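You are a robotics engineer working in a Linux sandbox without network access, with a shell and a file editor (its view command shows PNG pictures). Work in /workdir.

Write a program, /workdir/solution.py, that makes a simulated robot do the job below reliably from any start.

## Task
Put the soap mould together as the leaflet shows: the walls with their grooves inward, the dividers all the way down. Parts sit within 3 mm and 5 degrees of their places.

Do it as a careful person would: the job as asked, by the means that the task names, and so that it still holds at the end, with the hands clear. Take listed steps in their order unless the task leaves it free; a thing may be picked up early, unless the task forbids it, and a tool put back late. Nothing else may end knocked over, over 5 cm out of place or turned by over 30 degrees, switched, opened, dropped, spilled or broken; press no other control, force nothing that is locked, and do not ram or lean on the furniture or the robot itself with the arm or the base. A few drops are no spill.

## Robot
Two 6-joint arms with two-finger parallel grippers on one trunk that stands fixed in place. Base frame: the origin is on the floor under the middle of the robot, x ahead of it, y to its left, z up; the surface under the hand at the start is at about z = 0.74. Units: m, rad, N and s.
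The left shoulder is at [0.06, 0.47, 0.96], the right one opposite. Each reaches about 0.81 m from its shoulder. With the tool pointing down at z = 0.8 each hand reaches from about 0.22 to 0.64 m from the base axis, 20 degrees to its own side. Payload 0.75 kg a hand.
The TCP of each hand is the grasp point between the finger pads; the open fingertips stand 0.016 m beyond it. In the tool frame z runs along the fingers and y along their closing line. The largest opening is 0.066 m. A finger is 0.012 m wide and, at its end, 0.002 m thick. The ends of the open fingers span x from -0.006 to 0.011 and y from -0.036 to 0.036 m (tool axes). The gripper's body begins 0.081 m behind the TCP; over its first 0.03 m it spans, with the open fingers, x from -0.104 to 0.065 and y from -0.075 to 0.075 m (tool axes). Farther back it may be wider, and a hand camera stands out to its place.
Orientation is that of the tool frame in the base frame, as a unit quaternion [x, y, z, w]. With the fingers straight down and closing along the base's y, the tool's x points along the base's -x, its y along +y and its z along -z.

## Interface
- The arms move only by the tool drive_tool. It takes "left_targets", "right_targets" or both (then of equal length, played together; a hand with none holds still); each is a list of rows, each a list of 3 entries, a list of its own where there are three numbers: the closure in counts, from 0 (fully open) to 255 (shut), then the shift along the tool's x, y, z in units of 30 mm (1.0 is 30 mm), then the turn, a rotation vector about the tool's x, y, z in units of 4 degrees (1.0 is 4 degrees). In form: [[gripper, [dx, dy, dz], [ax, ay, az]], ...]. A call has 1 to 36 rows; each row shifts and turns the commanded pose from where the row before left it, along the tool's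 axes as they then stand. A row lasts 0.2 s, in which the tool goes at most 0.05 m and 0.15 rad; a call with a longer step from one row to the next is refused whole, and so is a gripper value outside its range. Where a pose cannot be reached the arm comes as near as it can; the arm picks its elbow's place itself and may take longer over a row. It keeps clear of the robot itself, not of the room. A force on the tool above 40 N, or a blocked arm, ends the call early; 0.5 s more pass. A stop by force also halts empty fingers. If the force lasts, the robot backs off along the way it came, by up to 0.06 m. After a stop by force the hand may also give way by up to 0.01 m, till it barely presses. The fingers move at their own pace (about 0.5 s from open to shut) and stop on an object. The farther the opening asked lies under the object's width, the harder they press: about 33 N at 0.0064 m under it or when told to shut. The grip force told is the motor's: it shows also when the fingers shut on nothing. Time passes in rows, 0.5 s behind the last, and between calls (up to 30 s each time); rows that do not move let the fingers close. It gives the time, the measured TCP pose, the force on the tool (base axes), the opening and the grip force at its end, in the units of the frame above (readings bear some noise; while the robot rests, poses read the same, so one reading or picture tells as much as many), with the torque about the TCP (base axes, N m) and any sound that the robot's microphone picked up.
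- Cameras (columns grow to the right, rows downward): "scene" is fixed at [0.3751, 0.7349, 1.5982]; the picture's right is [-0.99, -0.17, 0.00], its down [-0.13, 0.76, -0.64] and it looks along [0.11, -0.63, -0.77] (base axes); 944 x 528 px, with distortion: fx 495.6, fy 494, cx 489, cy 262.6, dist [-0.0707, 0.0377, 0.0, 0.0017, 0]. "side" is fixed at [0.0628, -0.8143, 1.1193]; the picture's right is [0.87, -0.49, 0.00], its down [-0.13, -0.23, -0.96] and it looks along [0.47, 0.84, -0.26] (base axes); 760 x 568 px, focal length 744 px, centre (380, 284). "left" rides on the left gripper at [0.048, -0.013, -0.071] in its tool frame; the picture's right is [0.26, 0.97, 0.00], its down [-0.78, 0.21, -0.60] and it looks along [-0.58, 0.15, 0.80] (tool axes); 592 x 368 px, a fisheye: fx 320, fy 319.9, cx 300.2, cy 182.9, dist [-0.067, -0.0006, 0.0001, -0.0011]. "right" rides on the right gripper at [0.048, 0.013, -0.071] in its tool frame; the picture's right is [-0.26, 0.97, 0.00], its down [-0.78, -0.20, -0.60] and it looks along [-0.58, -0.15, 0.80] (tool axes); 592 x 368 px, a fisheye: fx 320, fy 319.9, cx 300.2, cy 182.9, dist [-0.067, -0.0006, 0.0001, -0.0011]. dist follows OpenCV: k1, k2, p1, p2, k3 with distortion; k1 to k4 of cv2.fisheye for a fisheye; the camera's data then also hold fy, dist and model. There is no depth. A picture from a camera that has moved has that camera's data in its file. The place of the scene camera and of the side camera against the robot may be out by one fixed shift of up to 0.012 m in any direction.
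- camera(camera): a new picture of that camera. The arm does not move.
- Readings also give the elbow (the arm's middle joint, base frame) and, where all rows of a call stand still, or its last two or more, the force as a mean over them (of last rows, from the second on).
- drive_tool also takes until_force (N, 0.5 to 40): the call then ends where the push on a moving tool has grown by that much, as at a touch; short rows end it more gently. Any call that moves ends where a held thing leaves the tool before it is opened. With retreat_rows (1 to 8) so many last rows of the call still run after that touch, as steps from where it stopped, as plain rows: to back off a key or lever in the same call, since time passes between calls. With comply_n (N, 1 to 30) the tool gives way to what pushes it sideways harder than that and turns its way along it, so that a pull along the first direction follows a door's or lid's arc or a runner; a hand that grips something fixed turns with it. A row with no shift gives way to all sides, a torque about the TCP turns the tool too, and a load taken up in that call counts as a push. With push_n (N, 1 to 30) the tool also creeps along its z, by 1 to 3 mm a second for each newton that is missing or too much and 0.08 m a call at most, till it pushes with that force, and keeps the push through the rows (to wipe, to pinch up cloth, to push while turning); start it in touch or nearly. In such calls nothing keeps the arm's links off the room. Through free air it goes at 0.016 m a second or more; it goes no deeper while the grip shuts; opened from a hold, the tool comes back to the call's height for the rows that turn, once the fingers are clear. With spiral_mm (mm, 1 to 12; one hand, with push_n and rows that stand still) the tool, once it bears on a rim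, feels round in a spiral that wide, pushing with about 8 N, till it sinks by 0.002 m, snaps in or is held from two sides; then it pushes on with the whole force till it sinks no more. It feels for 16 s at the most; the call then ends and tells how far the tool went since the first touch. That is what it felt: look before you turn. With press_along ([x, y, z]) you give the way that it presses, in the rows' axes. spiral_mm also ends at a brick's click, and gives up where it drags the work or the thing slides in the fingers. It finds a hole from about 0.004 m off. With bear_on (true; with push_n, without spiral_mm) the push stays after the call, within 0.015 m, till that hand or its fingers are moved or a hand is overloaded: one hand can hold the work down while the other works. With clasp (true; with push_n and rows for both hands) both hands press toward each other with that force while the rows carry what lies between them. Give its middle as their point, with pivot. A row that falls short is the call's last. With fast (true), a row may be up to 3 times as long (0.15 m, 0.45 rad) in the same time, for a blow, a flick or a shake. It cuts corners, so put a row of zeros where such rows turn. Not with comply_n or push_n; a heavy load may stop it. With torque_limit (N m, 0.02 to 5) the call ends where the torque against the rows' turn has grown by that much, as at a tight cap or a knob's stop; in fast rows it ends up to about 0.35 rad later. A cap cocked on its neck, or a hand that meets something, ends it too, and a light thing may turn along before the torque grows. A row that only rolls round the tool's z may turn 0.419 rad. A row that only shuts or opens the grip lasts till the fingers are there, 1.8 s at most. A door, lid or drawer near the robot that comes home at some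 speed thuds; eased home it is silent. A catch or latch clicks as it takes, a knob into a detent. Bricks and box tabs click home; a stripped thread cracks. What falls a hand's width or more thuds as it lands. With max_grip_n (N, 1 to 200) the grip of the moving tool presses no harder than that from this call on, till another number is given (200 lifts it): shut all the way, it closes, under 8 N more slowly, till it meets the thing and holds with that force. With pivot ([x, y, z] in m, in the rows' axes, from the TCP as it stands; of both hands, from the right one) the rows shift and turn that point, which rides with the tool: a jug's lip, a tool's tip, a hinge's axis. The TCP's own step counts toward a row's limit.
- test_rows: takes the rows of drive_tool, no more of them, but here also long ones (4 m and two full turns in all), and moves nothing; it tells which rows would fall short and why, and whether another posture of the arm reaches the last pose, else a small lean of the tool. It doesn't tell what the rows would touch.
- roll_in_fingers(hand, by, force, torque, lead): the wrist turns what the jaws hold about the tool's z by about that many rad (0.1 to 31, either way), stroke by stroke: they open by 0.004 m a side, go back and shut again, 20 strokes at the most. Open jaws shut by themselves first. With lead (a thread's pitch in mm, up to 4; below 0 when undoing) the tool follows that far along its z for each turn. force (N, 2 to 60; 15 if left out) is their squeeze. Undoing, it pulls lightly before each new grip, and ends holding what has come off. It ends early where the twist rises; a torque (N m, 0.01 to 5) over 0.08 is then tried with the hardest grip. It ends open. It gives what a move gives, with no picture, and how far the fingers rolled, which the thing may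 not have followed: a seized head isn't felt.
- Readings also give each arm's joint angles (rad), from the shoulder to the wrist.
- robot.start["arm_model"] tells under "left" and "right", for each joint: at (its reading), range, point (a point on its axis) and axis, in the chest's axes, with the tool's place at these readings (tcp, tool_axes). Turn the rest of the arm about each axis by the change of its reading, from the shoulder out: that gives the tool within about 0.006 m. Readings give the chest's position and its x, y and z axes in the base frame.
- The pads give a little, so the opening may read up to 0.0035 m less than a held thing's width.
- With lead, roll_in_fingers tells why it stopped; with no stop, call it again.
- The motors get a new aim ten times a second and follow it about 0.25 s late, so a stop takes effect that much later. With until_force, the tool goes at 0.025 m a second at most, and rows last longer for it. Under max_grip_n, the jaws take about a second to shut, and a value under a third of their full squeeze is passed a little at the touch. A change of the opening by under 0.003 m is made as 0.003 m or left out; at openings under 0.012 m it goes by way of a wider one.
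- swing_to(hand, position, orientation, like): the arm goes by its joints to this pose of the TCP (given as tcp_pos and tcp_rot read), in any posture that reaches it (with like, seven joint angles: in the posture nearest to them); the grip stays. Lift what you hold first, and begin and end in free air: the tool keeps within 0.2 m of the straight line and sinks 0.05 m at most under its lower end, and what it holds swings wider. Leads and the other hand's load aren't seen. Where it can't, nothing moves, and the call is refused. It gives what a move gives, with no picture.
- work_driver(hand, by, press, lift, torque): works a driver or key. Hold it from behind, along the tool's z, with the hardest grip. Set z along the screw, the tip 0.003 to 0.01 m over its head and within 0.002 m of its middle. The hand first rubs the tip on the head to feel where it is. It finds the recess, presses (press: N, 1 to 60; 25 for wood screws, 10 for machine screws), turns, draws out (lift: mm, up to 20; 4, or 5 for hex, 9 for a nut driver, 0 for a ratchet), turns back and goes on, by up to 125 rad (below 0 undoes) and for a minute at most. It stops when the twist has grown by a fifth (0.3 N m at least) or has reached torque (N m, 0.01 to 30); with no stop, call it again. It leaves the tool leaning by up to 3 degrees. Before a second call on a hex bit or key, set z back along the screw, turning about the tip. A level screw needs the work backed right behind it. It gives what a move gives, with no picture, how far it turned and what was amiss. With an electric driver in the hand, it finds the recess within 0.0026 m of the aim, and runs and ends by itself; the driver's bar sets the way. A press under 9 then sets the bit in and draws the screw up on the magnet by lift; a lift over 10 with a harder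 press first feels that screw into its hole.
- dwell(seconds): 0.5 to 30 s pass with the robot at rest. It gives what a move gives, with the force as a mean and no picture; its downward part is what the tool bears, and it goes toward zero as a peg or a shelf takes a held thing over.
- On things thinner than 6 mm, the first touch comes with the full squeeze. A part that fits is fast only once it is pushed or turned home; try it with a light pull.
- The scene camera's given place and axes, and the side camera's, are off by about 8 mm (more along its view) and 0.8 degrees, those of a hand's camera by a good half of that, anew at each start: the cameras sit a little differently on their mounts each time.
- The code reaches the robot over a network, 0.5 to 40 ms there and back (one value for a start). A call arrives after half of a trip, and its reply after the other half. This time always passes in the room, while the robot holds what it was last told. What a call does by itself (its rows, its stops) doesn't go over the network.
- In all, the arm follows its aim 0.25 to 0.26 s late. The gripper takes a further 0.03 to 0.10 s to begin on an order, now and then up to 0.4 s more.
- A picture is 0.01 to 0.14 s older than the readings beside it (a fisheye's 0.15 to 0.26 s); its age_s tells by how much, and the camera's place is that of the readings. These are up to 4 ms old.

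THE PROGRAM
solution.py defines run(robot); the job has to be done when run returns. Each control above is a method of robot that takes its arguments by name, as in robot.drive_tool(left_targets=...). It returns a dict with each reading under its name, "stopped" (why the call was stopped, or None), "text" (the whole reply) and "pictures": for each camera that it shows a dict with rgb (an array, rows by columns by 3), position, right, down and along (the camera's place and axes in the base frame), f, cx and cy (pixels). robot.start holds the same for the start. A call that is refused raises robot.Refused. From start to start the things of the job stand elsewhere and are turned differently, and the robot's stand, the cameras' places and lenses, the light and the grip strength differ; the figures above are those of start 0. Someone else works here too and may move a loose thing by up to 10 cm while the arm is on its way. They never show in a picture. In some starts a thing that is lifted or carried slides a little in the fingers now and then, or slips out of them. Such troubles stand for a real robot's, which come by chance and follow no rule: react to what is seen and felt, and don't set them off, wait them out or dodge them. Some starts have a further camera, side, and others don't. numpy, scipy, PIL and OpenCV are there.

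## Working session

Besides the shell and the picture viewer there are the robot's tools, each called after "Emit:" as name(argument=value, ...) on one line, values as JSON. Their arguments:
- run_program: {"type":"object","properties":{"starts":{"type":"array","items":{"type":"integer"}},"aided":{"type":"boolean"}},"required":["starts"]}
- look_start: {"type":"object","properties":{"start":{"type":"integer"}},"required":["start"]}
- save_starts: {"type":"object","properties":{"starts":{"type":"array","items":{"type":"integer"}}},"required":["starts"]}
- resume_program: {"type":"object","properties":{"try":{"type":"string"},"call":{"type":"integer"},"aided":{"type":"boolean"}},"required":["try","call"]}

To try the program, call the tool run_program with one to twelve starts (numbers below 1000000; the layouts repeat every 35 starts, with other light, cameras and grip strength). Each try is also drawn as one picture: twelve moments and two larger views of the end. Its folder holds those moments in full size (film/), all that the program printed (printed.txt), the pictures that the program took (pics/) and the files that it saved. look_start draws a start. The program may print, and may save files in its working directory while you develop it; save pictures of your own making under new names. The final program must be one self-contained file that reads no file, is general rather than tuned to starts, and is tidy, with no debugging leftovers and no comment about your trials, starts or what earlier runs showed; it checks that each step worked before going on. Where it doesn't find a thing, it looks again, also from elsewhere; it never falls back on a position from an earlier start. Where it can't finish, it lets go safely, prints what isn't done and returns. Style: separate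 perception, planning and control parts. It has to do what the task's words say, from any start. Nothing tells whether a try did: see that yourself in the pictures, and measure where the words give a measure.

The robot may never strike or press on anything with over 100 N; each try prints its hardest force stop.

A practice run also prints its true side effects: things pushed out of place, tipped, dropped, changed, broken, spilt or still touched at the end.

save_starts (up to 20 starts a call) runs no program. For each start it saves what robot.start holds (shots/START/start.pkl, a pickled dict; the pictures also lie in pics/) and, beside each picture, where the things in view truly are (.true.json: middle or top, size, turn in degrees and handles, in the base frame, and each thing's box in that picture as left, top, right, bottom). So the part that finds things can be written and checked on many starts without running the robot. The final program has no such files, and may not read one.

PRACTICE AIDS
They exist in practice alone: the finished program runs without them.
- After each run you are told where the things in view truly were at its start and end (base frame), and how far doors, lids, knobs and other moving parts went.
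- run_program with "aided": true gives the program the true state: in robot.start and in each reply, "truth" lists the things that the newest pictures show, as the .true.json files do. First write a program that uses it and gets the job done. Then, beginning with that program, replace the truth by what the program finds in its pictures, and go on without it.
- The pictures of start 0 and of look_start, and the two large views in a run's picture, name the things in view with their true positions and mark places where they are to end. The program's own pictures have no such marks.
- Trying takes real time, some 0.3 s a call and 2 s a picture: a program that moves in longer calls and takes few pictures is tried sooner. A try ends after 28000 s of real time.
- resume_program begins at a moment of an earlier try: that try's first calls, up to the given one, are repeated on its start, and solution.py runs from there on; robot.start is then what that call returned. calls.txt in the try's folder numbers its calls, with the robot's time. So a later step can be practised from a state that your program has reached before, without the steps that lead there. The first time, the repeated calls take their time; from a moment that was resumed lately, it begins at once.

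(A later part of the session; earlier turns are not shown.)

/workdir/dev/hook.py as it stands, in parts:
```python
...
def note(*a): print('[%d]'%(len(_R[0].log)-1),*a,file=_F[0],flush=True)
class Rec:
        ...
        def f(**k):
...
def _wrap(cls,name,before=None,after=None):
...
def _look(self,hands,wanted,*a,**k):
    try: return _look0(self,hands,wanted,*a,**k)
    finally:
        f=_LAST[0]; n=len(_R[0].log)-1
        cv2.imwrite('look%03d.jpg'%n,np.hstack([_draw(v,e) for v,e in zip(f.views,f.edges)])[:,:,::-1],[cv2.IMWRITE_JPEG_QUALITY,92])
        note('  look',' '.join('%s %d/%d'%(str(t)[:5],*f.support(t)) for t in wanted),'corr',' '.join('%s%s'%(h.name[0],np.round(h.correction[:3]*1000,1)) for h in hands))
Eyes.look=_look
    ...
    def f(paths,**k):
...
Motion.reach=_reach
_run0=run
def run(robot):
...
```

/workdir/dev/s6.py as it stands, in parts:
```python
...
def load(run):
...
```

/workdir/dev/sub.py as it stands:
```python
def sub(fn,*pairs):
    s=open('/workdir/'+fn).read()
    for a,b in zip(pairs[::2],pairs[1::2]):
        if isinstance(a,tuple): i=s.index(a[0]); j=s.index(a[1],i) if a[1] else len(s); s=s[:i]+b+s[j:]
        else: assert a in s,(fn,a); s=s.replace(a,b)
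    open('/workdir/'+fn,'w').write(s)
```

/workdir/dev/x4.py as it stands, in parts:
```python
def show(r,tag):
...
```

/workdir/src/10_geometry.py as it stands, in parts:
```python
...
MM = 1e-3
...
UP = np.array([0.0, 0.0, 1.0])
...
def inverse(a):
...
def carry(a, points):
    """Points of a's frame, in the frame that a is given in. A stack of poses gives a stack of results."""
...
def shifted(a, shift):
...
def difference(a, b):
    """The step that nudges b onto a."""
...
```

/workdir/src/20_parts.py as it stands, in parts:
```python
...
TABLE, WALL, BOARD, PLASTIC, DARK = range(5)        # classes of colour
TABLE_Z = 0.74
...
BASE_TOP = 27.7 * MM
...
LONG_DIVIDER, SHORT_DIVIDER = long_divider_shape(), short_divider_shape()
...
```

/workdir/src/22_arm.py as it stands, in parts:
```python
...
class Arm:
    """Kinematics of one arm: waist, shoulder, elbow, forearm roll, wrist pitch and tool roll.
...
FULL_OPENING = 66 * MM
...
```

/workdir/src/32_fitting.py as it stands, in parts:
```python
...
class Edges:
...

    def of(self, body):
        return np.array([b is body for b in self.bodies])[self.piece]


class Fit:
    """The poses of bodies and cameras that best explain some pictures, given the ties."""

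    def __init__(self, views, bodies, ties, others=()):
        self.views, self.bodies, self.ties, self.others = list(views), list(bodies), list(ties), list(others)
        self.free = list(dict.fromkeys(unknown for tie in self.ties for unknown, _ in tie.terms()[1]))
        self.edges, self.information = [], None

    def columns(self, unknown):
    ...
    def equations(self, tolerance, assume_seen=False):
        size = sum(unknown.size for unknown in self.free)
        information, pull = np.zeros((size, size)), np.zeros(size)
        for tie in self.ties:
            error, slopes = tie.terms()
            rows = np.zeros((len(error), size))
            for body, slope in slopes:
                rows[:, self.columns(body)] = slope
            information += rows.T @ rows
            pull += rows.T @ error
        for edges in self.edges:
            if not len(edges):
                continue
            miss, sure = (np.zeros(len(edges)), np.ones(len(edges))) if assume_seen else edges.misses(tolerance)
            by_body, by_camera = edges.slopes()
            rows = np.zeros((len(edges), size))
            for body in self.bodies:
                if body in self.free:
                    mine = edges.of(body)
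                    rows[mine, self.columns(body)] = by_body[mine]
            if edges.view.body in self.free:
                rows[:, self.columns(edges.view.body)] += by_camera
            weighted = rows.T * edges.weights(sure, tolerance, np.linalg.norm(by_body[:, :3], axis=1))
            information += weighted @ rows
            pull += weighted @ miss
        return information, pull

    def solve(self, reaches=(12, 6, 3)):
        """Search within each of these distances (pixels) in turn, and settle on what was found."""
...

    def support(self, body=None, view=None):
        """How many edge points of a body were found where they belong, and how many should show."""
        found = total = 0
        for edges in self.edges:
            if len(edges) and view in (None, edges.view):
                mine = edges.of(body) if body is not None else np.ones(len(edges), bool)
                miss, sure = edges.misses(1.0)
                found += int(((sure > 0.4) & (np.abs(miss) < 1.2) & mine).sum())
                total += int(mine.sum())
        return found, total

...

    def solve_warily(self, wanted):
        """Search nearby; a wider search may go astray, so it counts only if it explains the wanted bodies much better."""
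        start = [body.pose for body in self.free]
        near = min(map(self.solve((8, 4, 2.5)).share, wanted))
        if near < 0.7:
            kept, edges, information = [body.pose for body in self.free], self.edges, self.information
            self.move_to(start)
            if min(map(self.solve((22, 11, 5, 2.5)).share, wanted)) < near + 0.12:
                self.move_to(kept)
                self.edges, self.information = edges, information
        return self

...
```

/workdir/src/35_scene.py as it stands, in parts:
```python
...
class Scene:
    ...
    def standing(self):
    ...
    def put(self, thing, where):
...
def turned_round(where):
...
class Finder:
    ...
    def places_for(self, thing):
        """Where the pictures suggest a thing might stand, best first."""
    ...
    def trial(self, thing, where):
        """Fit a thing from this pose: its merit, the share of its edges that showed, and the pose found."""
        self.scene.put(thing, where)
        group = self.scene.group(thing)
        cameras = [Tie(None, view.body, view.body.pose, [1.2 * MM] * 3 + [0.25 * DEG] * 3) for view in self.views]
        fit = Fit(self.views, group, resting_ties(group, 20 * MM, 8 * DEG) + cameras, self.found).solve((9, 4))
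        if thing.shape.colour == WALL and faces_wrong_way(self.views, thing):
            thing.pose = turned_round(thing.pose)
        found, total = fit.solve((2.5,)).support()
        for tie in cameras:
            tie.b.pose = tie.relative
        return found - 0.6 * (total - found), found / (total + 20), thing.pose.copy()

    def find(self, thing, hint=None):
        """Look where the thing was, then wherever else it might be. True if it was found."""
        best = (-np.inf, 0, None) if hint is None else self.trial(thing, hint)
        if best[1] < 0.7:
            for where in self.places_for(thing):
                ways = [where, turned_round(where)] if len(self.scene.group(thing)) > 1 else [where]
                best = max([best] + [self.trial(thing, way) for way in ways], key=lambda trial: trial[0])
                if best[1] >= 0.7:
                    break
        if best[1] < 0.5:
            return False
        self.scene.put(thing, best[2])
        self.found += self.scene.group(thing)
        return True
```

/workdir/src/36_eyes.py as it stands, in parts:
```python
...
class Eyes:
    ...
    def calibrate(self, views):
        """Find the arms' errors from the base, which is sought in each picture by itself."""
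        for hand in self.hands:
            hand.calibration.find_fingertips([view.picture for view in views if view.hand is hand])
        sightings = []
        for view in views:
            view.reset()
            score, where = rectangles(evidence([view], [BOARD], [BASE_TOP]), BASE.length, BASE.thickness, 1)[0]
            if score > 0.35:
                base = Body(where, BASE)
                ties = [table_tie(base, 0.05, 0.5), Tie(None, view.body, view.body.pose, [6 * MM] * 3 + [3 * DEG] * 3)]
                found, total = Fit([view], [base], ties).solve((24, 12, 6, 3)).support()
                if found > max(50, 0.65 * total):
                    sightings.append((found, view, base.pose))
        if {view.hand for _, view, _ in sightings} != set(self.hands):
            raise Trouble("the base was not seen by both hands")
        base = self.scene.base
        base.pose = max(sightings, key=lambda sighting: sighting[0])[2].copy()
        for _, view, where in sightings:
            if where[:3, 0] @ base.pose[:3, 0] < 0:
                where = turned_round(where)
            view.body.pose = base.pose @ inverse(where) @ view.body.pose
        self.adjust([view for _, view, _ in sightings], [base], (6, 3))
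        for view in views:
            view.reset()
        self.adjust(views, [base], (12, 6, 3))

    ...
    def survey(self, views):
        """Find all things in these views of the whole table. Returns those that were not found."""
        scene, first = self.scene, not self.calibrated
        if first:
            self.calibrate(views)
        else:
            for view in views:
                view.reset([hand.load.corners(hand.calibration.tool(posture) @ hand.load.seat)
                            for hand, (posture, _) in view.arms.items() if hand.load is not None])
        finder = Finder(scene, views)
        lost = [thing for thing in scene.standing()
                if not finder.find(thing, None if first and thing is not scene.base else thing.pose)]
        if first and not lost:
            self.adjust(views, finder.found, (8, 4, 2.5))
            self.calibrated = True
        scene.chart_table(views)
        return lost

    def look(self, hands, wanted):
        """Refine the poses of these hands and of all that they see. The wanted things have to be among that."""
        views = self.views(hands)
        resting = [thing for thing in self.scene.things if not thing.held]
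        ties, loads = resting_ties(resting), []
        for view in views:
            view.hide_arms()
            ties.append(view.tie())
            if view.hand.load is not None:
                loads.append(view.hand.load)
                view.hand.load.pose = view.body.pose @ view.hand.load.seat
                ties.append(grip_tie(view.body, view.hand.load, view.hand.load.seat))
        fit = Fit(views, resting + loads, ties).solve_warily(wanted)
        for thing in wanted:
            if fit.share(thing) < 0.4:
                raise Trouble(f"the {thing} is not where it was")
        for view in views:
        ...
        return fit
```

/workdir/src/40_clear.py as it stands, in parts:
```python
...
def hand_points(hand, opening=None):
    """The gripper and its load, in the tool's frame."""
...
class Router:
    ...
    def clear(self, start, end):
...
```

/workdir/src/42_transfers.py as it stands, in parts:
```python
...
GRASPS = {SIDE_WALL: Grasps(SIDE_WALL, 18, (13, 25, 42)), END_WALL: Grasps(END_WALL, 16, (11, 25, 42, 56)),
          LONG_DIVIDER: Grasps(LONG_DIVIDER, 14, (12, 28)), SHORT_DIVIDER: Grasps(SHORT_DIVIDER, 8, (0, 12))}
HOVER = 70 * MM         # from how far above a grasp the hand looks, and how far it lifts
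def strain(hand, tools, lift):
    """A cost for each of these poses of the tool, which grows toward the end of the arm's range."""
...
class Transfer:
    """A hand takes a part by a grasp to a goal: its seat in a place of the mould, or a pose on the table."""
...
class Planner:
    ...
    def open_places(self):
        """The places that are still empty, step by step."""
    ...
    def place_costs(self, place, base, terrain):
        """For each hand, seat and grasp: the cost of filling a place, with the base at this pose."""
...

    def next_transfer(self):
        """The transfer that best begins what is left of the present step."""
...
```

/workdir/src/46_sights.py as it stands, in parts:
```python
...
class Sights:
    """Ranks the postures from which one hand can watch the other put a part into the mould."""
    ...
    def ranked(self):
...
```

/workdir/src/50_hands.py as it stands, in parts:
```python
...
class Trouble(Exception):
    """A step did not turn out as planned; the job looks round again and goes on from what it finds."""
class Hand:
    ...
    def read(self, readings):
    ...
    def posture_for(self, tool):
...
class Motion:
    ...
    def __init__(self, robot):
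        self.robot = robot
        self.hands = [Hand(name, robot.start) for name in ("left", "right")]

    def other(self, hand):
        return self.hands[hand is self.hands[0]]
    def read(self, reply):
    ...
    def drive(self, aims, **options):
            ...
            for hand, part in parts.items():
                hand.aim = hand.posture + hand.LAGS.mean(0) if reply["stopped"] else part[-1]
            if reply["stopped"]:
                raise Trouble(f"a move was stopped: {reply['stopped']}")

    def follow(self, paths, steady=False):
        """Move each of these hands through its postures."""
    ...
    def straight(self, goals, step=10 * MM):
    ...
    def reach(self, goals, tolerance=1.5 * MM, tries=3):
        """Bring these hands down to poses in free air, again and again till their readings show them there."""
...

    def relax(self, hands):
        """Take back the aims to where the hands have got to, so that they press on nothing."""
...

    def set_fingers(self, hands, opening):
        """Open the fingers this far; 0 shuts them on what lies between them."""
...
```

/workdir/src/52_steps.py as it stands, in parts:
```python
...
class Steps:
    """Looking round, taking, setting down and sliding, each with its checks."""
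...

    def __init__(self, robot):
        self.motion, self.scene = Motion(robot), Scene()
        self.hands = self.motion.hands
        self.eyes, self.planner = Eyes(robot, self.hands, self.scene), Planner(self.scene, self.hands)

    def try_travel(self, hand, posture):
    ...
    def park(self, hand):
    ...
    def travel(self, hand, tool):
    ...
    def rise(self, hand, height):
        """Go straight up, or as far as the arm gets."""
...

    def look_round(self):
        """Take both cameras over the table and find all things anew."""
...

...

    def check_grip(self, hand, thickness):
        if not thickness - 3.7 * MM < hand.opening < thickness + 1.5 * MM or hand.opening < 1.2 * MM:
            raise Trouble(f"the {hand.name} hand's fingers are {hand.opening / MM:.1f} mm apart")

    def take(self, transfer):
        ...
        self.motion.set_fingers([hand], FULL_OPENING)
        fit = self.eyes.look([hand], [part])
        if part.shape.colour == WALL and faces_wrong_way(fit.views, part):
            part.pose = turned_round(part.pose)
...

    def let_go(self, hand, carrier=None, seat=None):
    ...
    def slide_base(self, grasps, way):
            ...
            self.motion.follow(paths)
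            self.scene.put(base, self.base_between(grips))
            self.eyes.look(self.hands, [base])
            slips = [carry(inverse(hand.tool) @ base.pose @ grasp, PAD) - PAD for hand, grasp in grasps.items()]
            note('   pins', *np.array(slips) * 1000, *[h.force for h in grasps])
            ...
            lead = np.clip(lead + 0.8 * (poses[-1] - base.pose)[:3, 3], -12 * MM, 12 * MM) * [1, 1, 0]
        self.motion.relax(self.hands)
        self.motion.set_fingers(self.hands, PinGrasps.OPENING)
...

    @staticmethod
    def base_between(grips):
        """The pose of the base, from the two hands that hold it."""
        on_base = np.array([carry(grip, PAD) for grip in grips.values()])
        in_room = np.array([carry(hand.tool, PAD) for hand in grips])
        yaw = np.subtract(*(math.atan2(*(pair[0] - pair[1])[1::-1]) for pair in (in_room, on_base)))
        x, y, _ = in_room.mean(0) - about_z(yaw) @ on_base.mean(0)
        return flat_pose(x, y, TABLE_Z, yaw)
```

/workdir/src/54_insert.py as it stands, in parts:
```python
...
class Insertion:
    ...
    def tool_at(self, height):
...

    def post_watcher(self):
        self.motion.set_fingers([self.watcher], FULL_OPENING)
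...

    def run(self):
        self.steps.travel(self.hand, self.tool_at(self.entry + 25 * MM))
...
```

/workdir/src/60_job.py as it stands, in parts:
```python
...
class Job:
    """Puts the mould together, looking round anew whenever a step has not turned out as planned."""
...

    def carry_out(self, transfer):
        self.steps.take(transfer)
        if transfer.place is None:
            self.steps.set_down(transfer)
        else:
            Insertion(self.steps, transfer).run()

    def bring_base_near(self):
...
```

View /workdir/v/m.png

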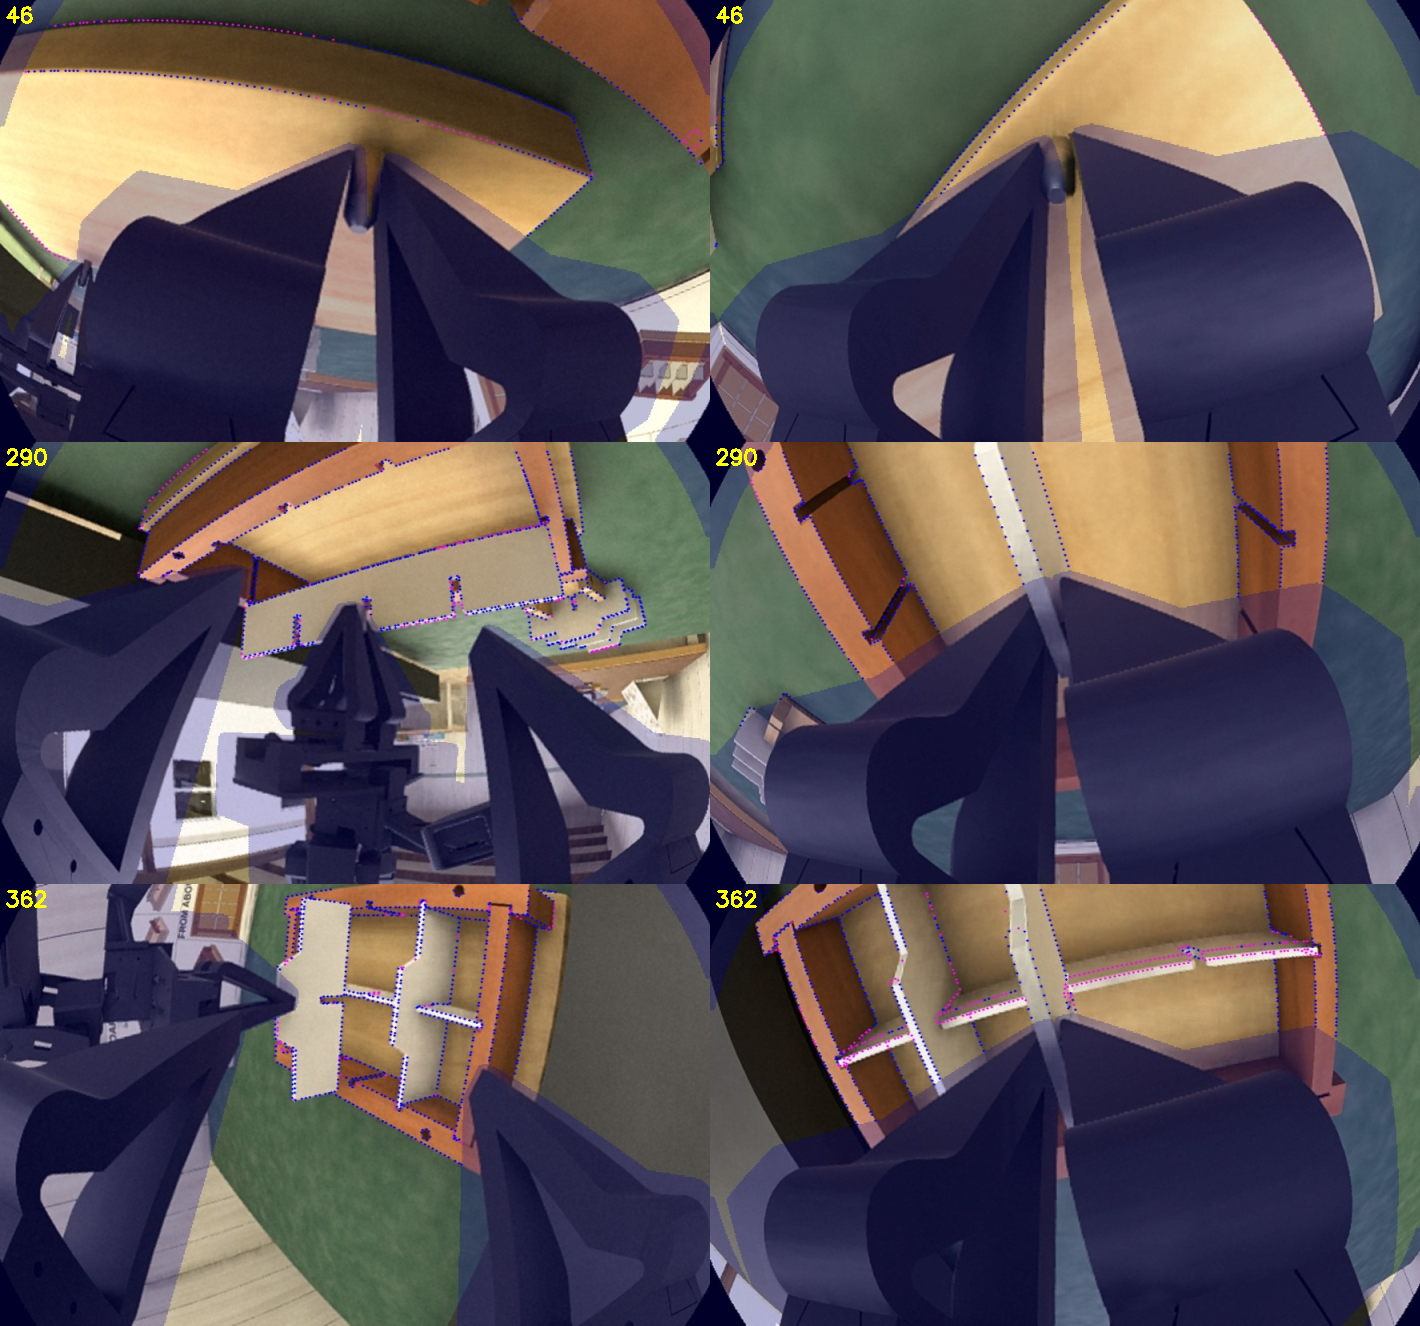

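```bash
cd /workdir && cat > /tmp/e.py <<'E'
exec(open('/workdir/dev/sub.py').read())
sub('src/32_fitting.py',
("    def support(self, body=None","    def solve_warily"),'''    def support(self, bodies):
        """How many edge points of these bodies were found where they belong, and how many should show."""
        found = total = 0
        for edges in filter(len, self.edges):
            mine = edges.of(bodies)
            miss, sure = edges.misses(1.0)
            found += int(((sure > 0.4) & (np.abs(miss) < 1.2) & mine).sum())
            total += int(mine.sum())
        return found, total

    def share(self, bodies):
        found, total = self.support(bodies)
        return found / (total + 15)

''',
"explains the wanted bodies much better","explains the wanted groups much better",
("    def of(self, body):","class Fit:"),'''    def of(self, bodies):
        return np.array([body in bodies for body in self.bodies])[self.piece]


''',"mine = edges.of(body)\n","mine = edges.of([body])\n")
sub('src/35_scene.py',"fit.solve((2.5,)).support()","fit.solve((2.5,)).support(group)",
("    def find(self, thing, hint=None):",None),'''    def accept(self, thing, trial):
        self.scene.put(thing, trial[2])
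        self.found += self.scene.group(thing)

    def confirm(self, thing):
        """Whether a thing still is where it was."""
        before = thing.pose
        trial = self.trial(thing, before)
        self.scene.put(thing, before)
        if trial[1] >= 0.65:
            self.accept(thing, trial)
        return trial[1] >= 0.65

    def find(self, thing):
        """Look for a thing wherever it might be. True if it was found."""
        before, best = thing.pose, (-np.inf, 0, None)
        for where in self.places_for(thing):
            ways = [where, turned_round(where)] if len(self.scene.group(thing)) > 1 else [where]
            best = max([best] + [self.trial(thing, way) for way in ways], key=lambda trial: trial[0])
            if best[1] >= 0.7:
                break
        self.scene.put(thing, before)
        if best[1] >= 0.5:
            self.accept(thing, best)
        return best[1] >= 0.5
''')
sub('src/36_eyes.py',".solve((24, 12, 6, 3)).support()",".solve((24, 12, 6, 3)).support([base])",
("        lost = [thing for thing in scene.standing()","        if first and not lost"),'''        moved = [thing for thing in scene.standing() if first and thing is not scene.base or not finder.confirm(thing)]
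        lost = [thing for thing in moved if not finder.find(thing)]
''',
("        fit = Fit(views, resting + loads","        for view in views:\n            view.hand.correction"),'''        groups = [self.scene.group(thing) for thing in wanted]
        fit = Fit(views, resting + loads, ties).solve_warily(groups)
        for group in groups:
            if fit.share(group) < 0.4:
                raise Trouble(f"the {group[0]} is not where it was")
''')
sub('src/50_hands.py',
"                hand.aim = hand.posture + hand.LAGS.mean(0) if reply[\"stopped\"] else part[-1]\n","                hand.aim = hand.posture if reply[\"stopped\"] else part[-1]\n",
"                raise Trouble(f\"a move was stopped","                self.aims_known = False\n                raise Trouble(f\"a move was stopped",
'''for name in ("left", "right")]
''','''for name in ("left", "right")]
        self.aims_known = True
''',
"    def relax(self, hands):",'''    def renew_aims(self):
        """A stop leaves the aims uncertain. With the hands in free air, give them outright."""
        for hand in [] if self.aims_known else self.hands:
            tool, angles = hand.arm.tool(hand.aim), np.zeros(7)
            angles[Arm.JOINTS] = hand.aim * hand.arm.sense
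            self.read(self.robot.swing_to(hand=hand.name, position=tool[:3, 3].tolist(), like=angles.tolist(),
                                          orientation=Rotation.from_matrix(tool[:3, :3]).as_quat().tolist()))
        self.aims_known = True

    def relax(self, hands):''')
sub('src/52_steps.py',
("            self.scene.put(base, self.base_between(grips))\n            self.eyes.look","        self.motion.relax(self.hands)"),'''            self.scene.put(base, self.base_between(grips))
            lead = np.clip(lead + 0.8 * (poses[-1] - base.pose)[:3, 3], -12 * MM, 12 * MM) * [1, 1, 0]
''',
'''        fit = self.eyes.look([hand], [part])
''','''        before = part.corners()
        fit = self.eyes.look([hand], [part])
        if np.abs(part.corners() - before).max() > 9 * MM:
            raise Trouble(f"the {part} has been moved")
''',
'''    def look_round(self):''','''    def withdraw(self):
        """Whatever the hands were doing: keep what they truly hold, let go of all else and get clear."""
        self.motion.relax(self.hands)
        for hand in self.hands:
            if hand.load is not None and not self.grips(hand, hand.load.shape.thickness):
                hand.load.pose = hand.tool @ hand.load.seat
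                hand.load.carrier = hand.load = None
            if hand.load is None and hand.closure == 255:
                self.motion.set_fingers([hand], hand.opening + 14 * MM)
        for hand in self.hands:
            lowest = carry(hand.tool, hand_points(hand))[:, 2].min()
            if lowest < self.CLEAR_Z:
                self.rise(hand, self.CLEAR_Z - lowest)
        self.motion.renew_aims()

    def look_round(self):''',
("    def check_grip(self","            raise Trouble(f\"the {hand.name} hand's fingers"),'''    @staticmethod
    def grips(hand, thickness):
        return max(thickness - 3.7 * MM, 1.2 * MM) < hand.opening < thickness + 1.5 * MM

    def check_grip(self, hand, thickness):
        if not self.grips(hand, thickness):
''',
'''
    def __init__(self, robot):
        self.motion, self.scene''','''    CLEAR_Z = TABLE_Z + BASE_TOP + SHORT_DIVIDER.height + 15 * MM

    def __init__(self, robot):
        self.motion, self.scene''')
sub('src/54_insert.py',("    def post_watcher(self):",None),'''    def post_watcher(self, sights):
        """Send the watcher to the best of the sights that it has not been to yet, and look."""
        while sights:
            if self.steps.try_travel(self.watcher, sights.pop(0)):
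                return self.look()
        raise Trouble(f"the {self.watcher.name} hand finds nowhere to watch from")

    def line_up(self):
        """Bring the part to just above where it engages."""
        for _ in range(4):
            self.motion.reach({self.hand: self.tool_at(self.entry + 5 * MM)}, 1 * MM, tries=2)
            if (np.abs(self.look())[:, :2] < [1.0 * MM, 1.4 * MM]).all():
                break

    def wiggle(self, height):
        """Press lightly toward this height while moving to and fro, first along the part and then across it."""
        corners = np.array([(0, 0), (0, 0), (2, 0), (-2, 0), (0, 0), (0, 2), (0, -2), (0, 0)]) * MM
        shifts = np.linspace(corners[:-1], corners[1:], 3, axis=1)[:, 1:].reshape(-1, 2) @ self.seat[:3, :2].T
        self.motion.follow({self.hand: np.array([
            self.hand.posture_for(shifted(self.tool_at(height), shift)) for shift in shifts])})

    def sinks_to(self, height):
        """Look, and wiggle for as long as that helps, till the whole part is below this height."""
        misses = self.look()
        for _ in range(4):
            before = misses[:, 2].max()
            if before < height:
                break
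            self.wiggle(misses[:, 2].mean() - 7 * MM)
            misses = self.look()
            if misses[:, 2].max() > before - 1.5 * MM:
                break
        return misses[:, 2].max() < height

    def push_home(self):
        drop = self.misses()[:, 2].mean() - self.entry + 8 * MM
        self.motion.straight({self.hand: shifted(self.hand.tool, -drop * UP)}, 4 * MM)
        if not self.sinks_to(self.entry - 3.5 * MM):
            return False
        self.motion.straight({self.hand: self.tool_at(-4 * MM)}, 6 * MM)
        return self.sinks_to(1.4 * MM)

    def draw_out(self):
        self.motion.straight({self.hand: shifted(self.hand.tool, (self.entry + 12 * MM - self.misses()[:, 2].min()) * UP)})
        self.look()

    def run(self):
        self.steps.travel(self.hand, self.tool_at(self.entry + 25 * MM))
        self.motion.set_fingers([self.watcher], FULL_OPENING)
        sights = Sights(self.steps.planner, self.eyes, self.watcher, self.transfer).ranked()
        for attempt in range(6):
            if attempt % 2 == 0:
                self.post_watcher(sights)
            self.line_up()
            if self.push_home():
                break
            self.draw_out()
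        else:
            raise Trouble(f"the {self.part} does not go in")
        self.motion.relax([self.hand])
        self.part.place = self.transfer.place
        self.steps.let_go(self.hand, self.base, self.transfer.goal)
        self.eyes.look([self.watcher, self.hand], [self.part, self.base])
''')
sub('src/60_job.py',("    def run(self):",None),'''    def work(self):
        self.steps.look_round()
        for hand in self.steps.hands:
            if hand.load is not None:
                self.deliver(self.planner.onward(hand))
        if not any(part.place for part in self.scene.parts):
            self.bring_base_near()
        while self.planner.open_places():
            self.carry_out(self.planner.next_transfer())
        for hand in self.steps.hands:
            self.steps.park(hand)

    def run(self):
        for setback in range(self.MOST_SETBACKS):
            try:
                if setback:
                    self.steps.withdraw()
                return self.work()
            except (Trouble, self.refusal) as trouble:
                print(f"Setback: {trouble}")


def run(robot):
    Job(robot).run()
''',
'''    def carry_out(self, transfer):
        self.steps.take(transfer)
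''','''    def carry_out(self, transfer):
        self.steps.take(transfer)
        self.deliver(transfer)

    def deliver(self, transfer):
''',
'''
    def __init__(self, robot):
        self.steps = Steps(robot)
''','''
    MOST_SETBACKS = 4

    def __init__(self, robot):
        self.steps, self.refusal = Steps(robot), robot.Refused
''')
sub('src/42_transfers.py','''    def next_transfer(self):''','''    def onward(self, hand):
        """The transfer for a part that is in the hand already."""
        part, terrain, grasps = hand.load, self.terrain(), GRASPS[hand.load.shape]
        grasp = np.linalg.norm([difference(one, inverse(part.seat)) * [1, 1, 1, 0.1, 0.1, 0.1] for one in grasps.poses], axis=1).argmin()
        options = [Transfer(cost, hand, part, grasp, 0, seat, place) for place in self.open_places()[0] if place.shape is part.shape
                   for seat, cost in zip(place.seats, self.place_costs(place, self.scene.base.pose, terrain)[self.hands.index(hand), :, grasp])]
        if part.shape.colour == WALL:
            spots = self.spots(part, terrain.narrow > TABLE_Z + 1 * MM)
            costs = strain(hand, spots @ grasps.poses[grasp], HOVER) + 2 * self.DETOUR
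            options += [Transfer(costs[k], hand, part, grasp, 0, spots[k]) for k in np.argsort(costs)[:1]]
        best = min(options, key=lambda transfer: transfer.cost, default=None)
        if best is None or np.isinf(best.cost):
            raise Trouble(f"the {hand.name} hand cannot bring the {part} anywhere")
        return best

    def next_transfer(self):''')
sub('dev/hook.py',"*f.support(t)) for t in wanted)","*f.support(self.scene.group(t))) for t in wanted)",
"_run0=run","""_wrap(Insertion,'wiggle',before=lambda s,h:note('    WIGGLE'))
_wrap(Insertion,'draw_out',before=lambda s:note('    DRAW OUT'))
_print=print
def print(*a,**k):
    if 'file' not in k:
        note('PRINT',*a)
        if __import__('sys').exc_info()[0]: note(''.join(_tb.format_exc().splitlines(True)[-9:]))
    _print(*a,**k)
_run0=run""")
E
python3 /tmp/e.py; dev/build.sh dev/hook.py
```

```text
2325 solution.py
```

Emit:
run_program(starts=[1,2,3,4,5,6], aided=true)

```text
start 1: the program ran to its end; ended at 124 s after 66 calls; force stops 0; side effects: none; picture: runs/016_start1/film.png
truly, at the start (base frame, m): soap mould base middle [0.489, -0.142, 0.765], turned 5.0 degrees; long side wall middle [0.533, 0.071, 0.762], turned -165.0 degrees; short end wall middle [0.534, 0.235, 0.762], turned -171.0 degrees; long side wall middle [0.521, 0.155, 0.762], turned 3.0 degrees; short end wall middle [0.454, 0.37, 0.762], turned 80.0 degrees; long divider middle [0.472, -0.381, 0.768], turned 16.0 degrees; short divider middle [0.485, -0.425, 0.777], turned 16.0 degrees; short divider middle [0.497, -0.469, 0.777], turned 16.0 degrees; short divider middle [0.509, -0.514, 0.777], turned 16.0 degrees; divider rack middle [0.491, -0.447, 0.754], turned -74.0 degrees
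truly, at the end (base frame, m): soap mould base middle [0.489, -0.142, 0.765], turned 5.0 degrees; long side wall middle [0.541, 0.04, 0.751], turned -159.0 degrees; short end wall middle [0.534, 0.235, 0.762], turned -171.0 degrees; long side wall middle [0.383, 0.32, 0.762], turned 90.0 degrees; short end wall middle [0.454, 0.37, 0.762], turned 80.0 degrees; long divider middle [0.472, -0.381, 0.768], turned 16.0 degrees; short divider middle [0.485, -0.425, 0.777], turned 16.0 degrees; short divider middle [0.497, -0.469, 0.777], turned 16.0 degrees; short divider middle [0.509, -0.514, 0.777], turned 16.0 degrees; divider rack middle [0.491, -0.447, 0.754], turned -74.0 degrees; leaflet middle [0.87, -0.007, 0.873], turned -78.0 degrees
Setback: a move was stopped: stopped in row 8 (left hand): the held thing left the tool; the commanded pose is now the measured one
Setback: the left hand finds no way back
Setback: the left hand finds no way back
Setback: the left hand finds no way back

start 2: the program ran to its end; ended at 761 s after 456 calls; force stops 0; side effects: none; picture: runs/016_start2/film.png
truly, at the start (base frame, m): soap mould base middle [0.548, -0.056, 0.765], turned 172.0 degrees; long side wall middle [0.526, 0.213, 0.762], turned 9.0 degrees; short end wall middle [0.569, 0.333, 0.762], turned 1.0 degrees; long side wall middle [0.577, 0.386, 0.762], turned -3.0 degrees; short end wall middle [0.43, 0.52, 0.762], turned 2.0 degrees; long divider middle [0.516, -0.276, 0.768], turned 15.0 degrees; short divider middle [0.527, -0.32, 0.777], turned 15.0 degrees; short divider middle [0.539, -0.365, 0.777], turned 15.0 degrees; short divider middle [0.55, -0.409, 0.777], turned 15.0 degrees; divider rack middle [0.533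, -0.342, 0.754], turned -75.0 degrees
truly, at the end (base frame, m): soap mould base middle [0.355, 0.041, 0.765], turned 180.0 degrees; long side wall middle [0.356, 0.13, 0.79], turned 0.0 degrees; short end wall middle [0.482, 0.041, 0.79], turned -90.0 degrees; long side wall middle [0.356, -0.048, 0.79], turned 180.0 degrees; short end wall middle [0.231, 0.041, 0.79], turned 90.0 degrees; long divider middle [0.356, 0.042, 0.79], turned 0.0 degrees; short divider middle [0.296, 0.042, 0.799], turned 90.0 degrees; short divider middle [0.417, 0.042, 0.799], turned -90.0 degrees; short divider middle [0.356, 0.042, 0.799], turned 90.0 degrees; divider rack middle [0.533, -0.341, 0.754], turned -75.0 degrees

start 3: the program ran to its end; ended at 532 s after 337 calls; force stops 0; side effects: bars side is still touched; picture: runs/016_start3/film.png
truly, at the start (base frame, m): soap mould base middle [0.512, -0.006, 0.765], turned 22.0 degrees; long side wall middle [0.661, 0.238, 0.762], turned -4.0 degrees; short end wall middle [0.612, 0.381, 0.762], turned -177.0 degrees; long side wall middle [0.593, 0.306, 0.762], turned -3.0 degrees; short end wall middle [0.58, 0.486, 0.762], turned -29.0 degrees; long divider middle [0.577, -0.286, 0.768], turned 19.0 degrees; short divider middle [0.592, -0.329, 0.777], turned 19.0 degrees; short divider middle [0.607, -0.373, 0.777], turned 19.0 degrees; short divider middle [0.622, -0.416, 0.777], turned 19.0 degrees; divider rack middle [0.6, -0.351, 0.754], turned -71.0 degrees
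truly, at the end (base frame, m): soap mould base middle [0.336, 0.047, 0.765], turned -6.0 degrees; long side wall middle [0.345, 0.135, 0.79], turned -6.0 degrees; short end wall middle [0.612, 0.381, 0.762], turned -177.0 degrees; long side wall middle [0.31, 0.389, 0.996], turned 147.0 degrees; short end wall middle [0.58, 0.486, 0.762], turned -29.0 degrees; long divider middle [0.577, -0.286, 0.768], turned 19.0 degrees; short divider middle [0.592, -0.329, 0.777], turned 19.0 degrees; short divider middle [0.607, -0.373, 0.777], turned 19.0 degrees; short divider middle [0.622, -0.416, 0.777], turned 19.0 degrees; divider rack middle [0.6, -0.351, 0.754], turned -71.0 degrees
Setback: the left hand cannot reach so far
Setback: the left hand finds no clear way
Setback: the left hand finds no clear way
Setback: the left hand finds no clear way

start 4: the program ran to its end; ended at 885 s after 527 calls; force stops 0; side effects: none; picture: runs/016_start4/film.png
truly, at the start (base frame, m): soap mould base middle [0.518, -0.081, 0.765], turned 162.0 degrees; long side wall middle [0.596, 0.128, 0.762], turned 5.0 degrees; short end wall middle [0.46, 0.266, 0.762], turned 30.0 degrees; long side wall middle [0.495, 0.187, 0.762], turned 0.0 degrees; short end wall middle [0.437, 0.428, 0.762], turned 141.0 degrees; long divider middle [0.509, -0.359, 0.768], turned 21.0 degrees; short divider middle [0.526, -0.402, 0.777], turned 21.0 degrees; short divider middle [0.542, -0.446, 0.777], turned 21.0 degrees; short divider middle [0.558, -0.489, 0.777], turned 21.0 degrees; divider rack middle [0.534, -0.424, 0.754], turned -69.0 degrees
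truly, at the end (base frame, m): soap mould base middle [0.355, 0.039, 0.765], turned -179.0 degrees; long side wall middle [0.358, -0.05, 0.79], turned -179.0 degrees; short end wall middle [0.23, 0.039, 0.79], turned 91.0 degrees; long side wall middle [0.354, 0.129, 0.79], turned 1.0 degrees; short end wall middle [0.481, 0.042, 0.79], turned -89.0 degrees; long divider middle [0.356, 0.041, 0.79], turned -179.0 degrees; short divider middle [0.296, 0.04, 0.799], turned 91.0 degrees; short divider middle [0.355, 0.041, 0.799], turned 91.0 degrees; short divider middle [0.416, 0.043, 0.799], turned 91.0 degrees; divider rack middle [0.531, -0.419, 0.754], turned -70.0 degrees

start 5: the program ran to its end; ended at 776 s after 491 calls; force stops 0; side effects: bars side is still touched; picture: runs/016_start5/film.png
truly, at the start (base frame, m): soap mould base middle [0.579, -0.137, 0.765], turned 99.0 degrees; long side wall middle [0.554, 0.071, 0.762], turned 3.0 degrees; short end wall middle [0.501, 0.34, 0.762], turned -99.0 degrees; long side wall middle [0.541, 0.178, 0.762], turned -4.0 degrees; short end wall middle [0.576, 0.366, 0.762], turned -77.0 degrees; long divider middle [0.59, -0.399, 0.768], turned -15.0 degrees; short divider middle [0.578, -0.443, 0.777], turned -15.0 degrees; short divider middle [0.566, -0.488, 0.777], turned -15.0 degrees; short divider middle [0.554, -0.532, 0.777], turned -15.0 degrees
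truly, at the end (base frame, m): soap mould base middle [0.33, 0.062, 0.765], turned 172.0 degrees; long side wall middle [0.32, -0.028, 0.84], turned 174.0 degrees; short end wall middle [0.501, 0.34, 0.762], turned -99.0 degrees; long side wall middle [0.342, 0.15, 0.79], turned -8.0 degrees; short end wall middle [0.576, 0.366, 0.762], turned -77.0 degrees; long divider middle [0.59, -0.399, 0.768], turned -15.0 degrees; short divider middle [0.578, -0.443, 0.777], turned -15.0 degrees; short divider middle [0.566, -0.488, 0.777], turned -15.0 degrees; short divider middle [0.554, -0.532, 0.777], turned -15.0 degrees; divider rack middle [0.572, -0.465, 0.754], turned -105.0 degrees
Setback: a move was stopped: stopped in row 4 (left hand): the held thing left the tool; the commanded pose is now the measured one
Setback: a move was stopped: stopped in row 5 (left hand): the held thing left the tool; the commanded pose is now the measured one
Setback: a move was stopped: stopped in row 6 (right hand): the held thing left the tool; the commanded pose is now the measured one
Setback: the side wall does not go in

start 6: the program ran to its end; ended at 791 s after 464 calls; force stops 0; side effects: none; picture: runs/016_start6/film.png
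truly, at the start (base frame, m): soap mould base middle [0.477, -0.034, 0.765], turned 166.0 degrees; long side wall middle [0.503, 0.184, 0.762], turned -4.0 degrees; short end wall middle [0.627, 0.305, 0.762], turned 2.0 degrees; long side wall middle [0.616, 0.249, 0.762], turned -5.0 degrees; short end wall middle [0.425, 0.338, 0.762], turned -161.0 degrees; long divider middle [0.46, -0.221, 0.768], turned -7.0 degrees; short divider middle [0.454, -0.267, 0.777], turned -7.0 degrees; short divider middle [0.449, -0.313, 0.777], turned -7.0 degrees; short divider middle [0.443, -0.358, 0.777], turned -7.0 degrees; divider rack middle [0.452, -0.29, 0.754], turned -97.0 degrees
truly, at the end (base frame, m): soap mould base middle [0.349, 0.034, 0.765], turned 178.0 degrees; long side wall middle [0.347, -0.054, 0.79], turned 178.0 degrees; short end wall middle [0.474, 0.032, 0.79], turned -92.0 degrees; long side wall middle [0.352, 0.124, 0.79], turned -1.0 degrees; short end wall middle [0.224, 0.038, 0.79], turned 88.0 degrees; long divider middle [0.349, 0.035, 0.79], turned -1.0 degrees; short divider middle [0.29, 0.036, 0.799], turned 88.0 degrees; short divider middle [0.35, 0.035, 0.799], turned -92.0 degrees; short divider middle [0.41, 0.033, 0.799], turned -92.0 degrees; divider rack middle [0.452, -0.287, 0.754], turned -97.0 degrees
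```

```bash
cd /workdir; cat > dev/sum.py <<'E'
import sys,glob,re
for d in sorted(glob.glob('runs/%s_*'%sys.argv[1]),key=lambda d:int(d.split('start')[1])):
    out=[]
    for l in open(d+'/notes.txt'):
        m=re.match(r'\[(\d+)\] +(\S+) ?(.*)',l)
        if not m: continue
        n,k,r=m.groups()
        if k=='TAKE': w=r.split(); out.append(' %s:%s%s%s'%(n,w[0][0],w[1][:2],w[3][0]))
        elif k=='SLIDE': out.append(' %s:SL'%n)
        elif k=='WIGGLE': out.append('w')
        elif k=='DRAW': out.append('D')
        elif k=='PLACED': out.append('+')
        elif k in('PRINT','EXC','SOUND'): out.append(' <%s %s>'%(n,r.replace('Setback: ','')[:70]))
        elif k=='real': out.append(' | '+r)
    print(d[5:],''.join(out))
E
python3 dev/sum.py 016
```

```text
016_start1  27:lsiA 47:lsiA <57 a move was stopped: stopped in row 8 (left hand): the held thing left > <62 the left hand finds no way back> <64 the left hand finds no way back> <66 the left hand finds no way back> | 100 s, cpu 16 s
016_start2  27:SL 54:lsi1w+ 98:lsi0wDwD+ 205:len2+ 249:len3+ 291:rlo4+ 328:rsh5+ 370:rsh6+ 412:rsh7w+ | 786 s, cpu 51 s
016_start3  27:SL 55:lsi0+ 92:lsi1wDwwDwwD <234 the left hand cannot reach so far> 271:lsi1 <283 the left hand finds no clear way> <311 the left hand finds no clear way> <337 the left hand finds no clear way> | 582 s, cpu 42 s
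016_start4  27:lsiA 49:SL 80:lsi1wDwDwDwwDw+ 214:lsi0wDw+ 289:len2w+ 330:len3+ 368:rlo4+ 405:rsh5w+ 446:rsh6+ 483:rsh7+ | 945 s, cpu 56 s
016_start5  27:lsiA 49:SL <71 a move was stopped: stopped in row 4 (left hand): the held thing left > 106:SL <125 a move was stopped: stopped in row 5 (left hand): the held thing left > 160:SL <181 a move was stopped: stopped in row 6 (right hand): the held thing left> 216:SL 242:lsi1+ 278:lsi0wwDwDwDwDwDwD <491 the side wall does not go in> | 763 s, cpu 48 s
016_start6  27:SL 53:lsi1+ 90:lsi0wDwwDwDwD+ 235:len2+ 274:len3+ 313:rlo4+ 350:rsh5+ 387:rsh6+ 425:rsh7+ | 830 s, cpu 51 s
```

```bash
cd /workdir; ls; wc -l src/*; python3 dev/sum.py 016
```

```text
dev
pics
runs
shots
solution.py
src
start0
v
    10 src/00_head.py
    98 src/10_geometry.py
   149 src/20_parts.py
   109 src/22_arm.py
    22 src/24_mould.py
   111 src/30_pictures.py
   320 src/32_fitting.py
    79 src/33_calibration.py
    76 src/34_finding.py
   166 src/35_scene.py
   128 src/36_eyes.py
    96 src/40_clear.py
   144 src/42_transfers.py
   149 src/44_station.py
    59 src/46_sights.py
   171 src/50_hands.py
   168 src/52_steps.py
    93 src/54_insert.py
    61 src/60_job.py
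  2209 total
016_start1  27:lsiA 47:lsiA <57 a move was stopped: stopped in row 8 (left hand): the held thing left > <62 the left hand finds no way back> <64 the left hand finds no way back> <66 the left hand finds no way back> | 100 s, cpu 16 s
016_start2  27:SL 54:lsi1w+ 98:lsi0wDwD+ 205:len2+ 249:len3+ 291:rlo4+ 328:rsh5+ 370:rsh6+ 412:rsh7w+ | 786 s, cpu 51 s
016_start3  27:SL 55:lsi0+ 92:lsi1wDwwDwwD <234 the left hand cannot reach so far> 271:lsi1 <283 the left hand finds no clear way> <311 the left hand finds no clear way> <337 the left hand finds no clear way> | 582 s, cpu 42 s
016_start4  27:lsiA 49:SL 80:lsi1wDwDwDwwDw+ 214:lsi0wDw+ 289:len2w+ 330:len3+ 368:rlo4+ 405:rsh5w+ 446:rsh6+ 483:rsh7+ | 945 s, cpu 56 s
016_start5  27:lsiA 49:SL <71 a move was stopped: stopped in row 4 (left hand): the held thing left > 106:SL <125 a move was stopped: stopped in row 5 (left hand): the held thing left > 160:SL <181 a move was stopped: stopped in row 6 (right hand): the held thing left> 216:SL 242:lsi1+ 278:lsi0wwDwDwDwDwDwD <491 the side wall does not go in> | 763 s, cpu 48 s
016_start6  27:SL 53:lsi1+ 90:lsi0wDwwDwDwD+ 235:len2+ 274:len3+ 313:rlo4+ 350:rsh5+ 387:rsh6+ 425:rsh7+ | 830 s, cpu 51 s
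```

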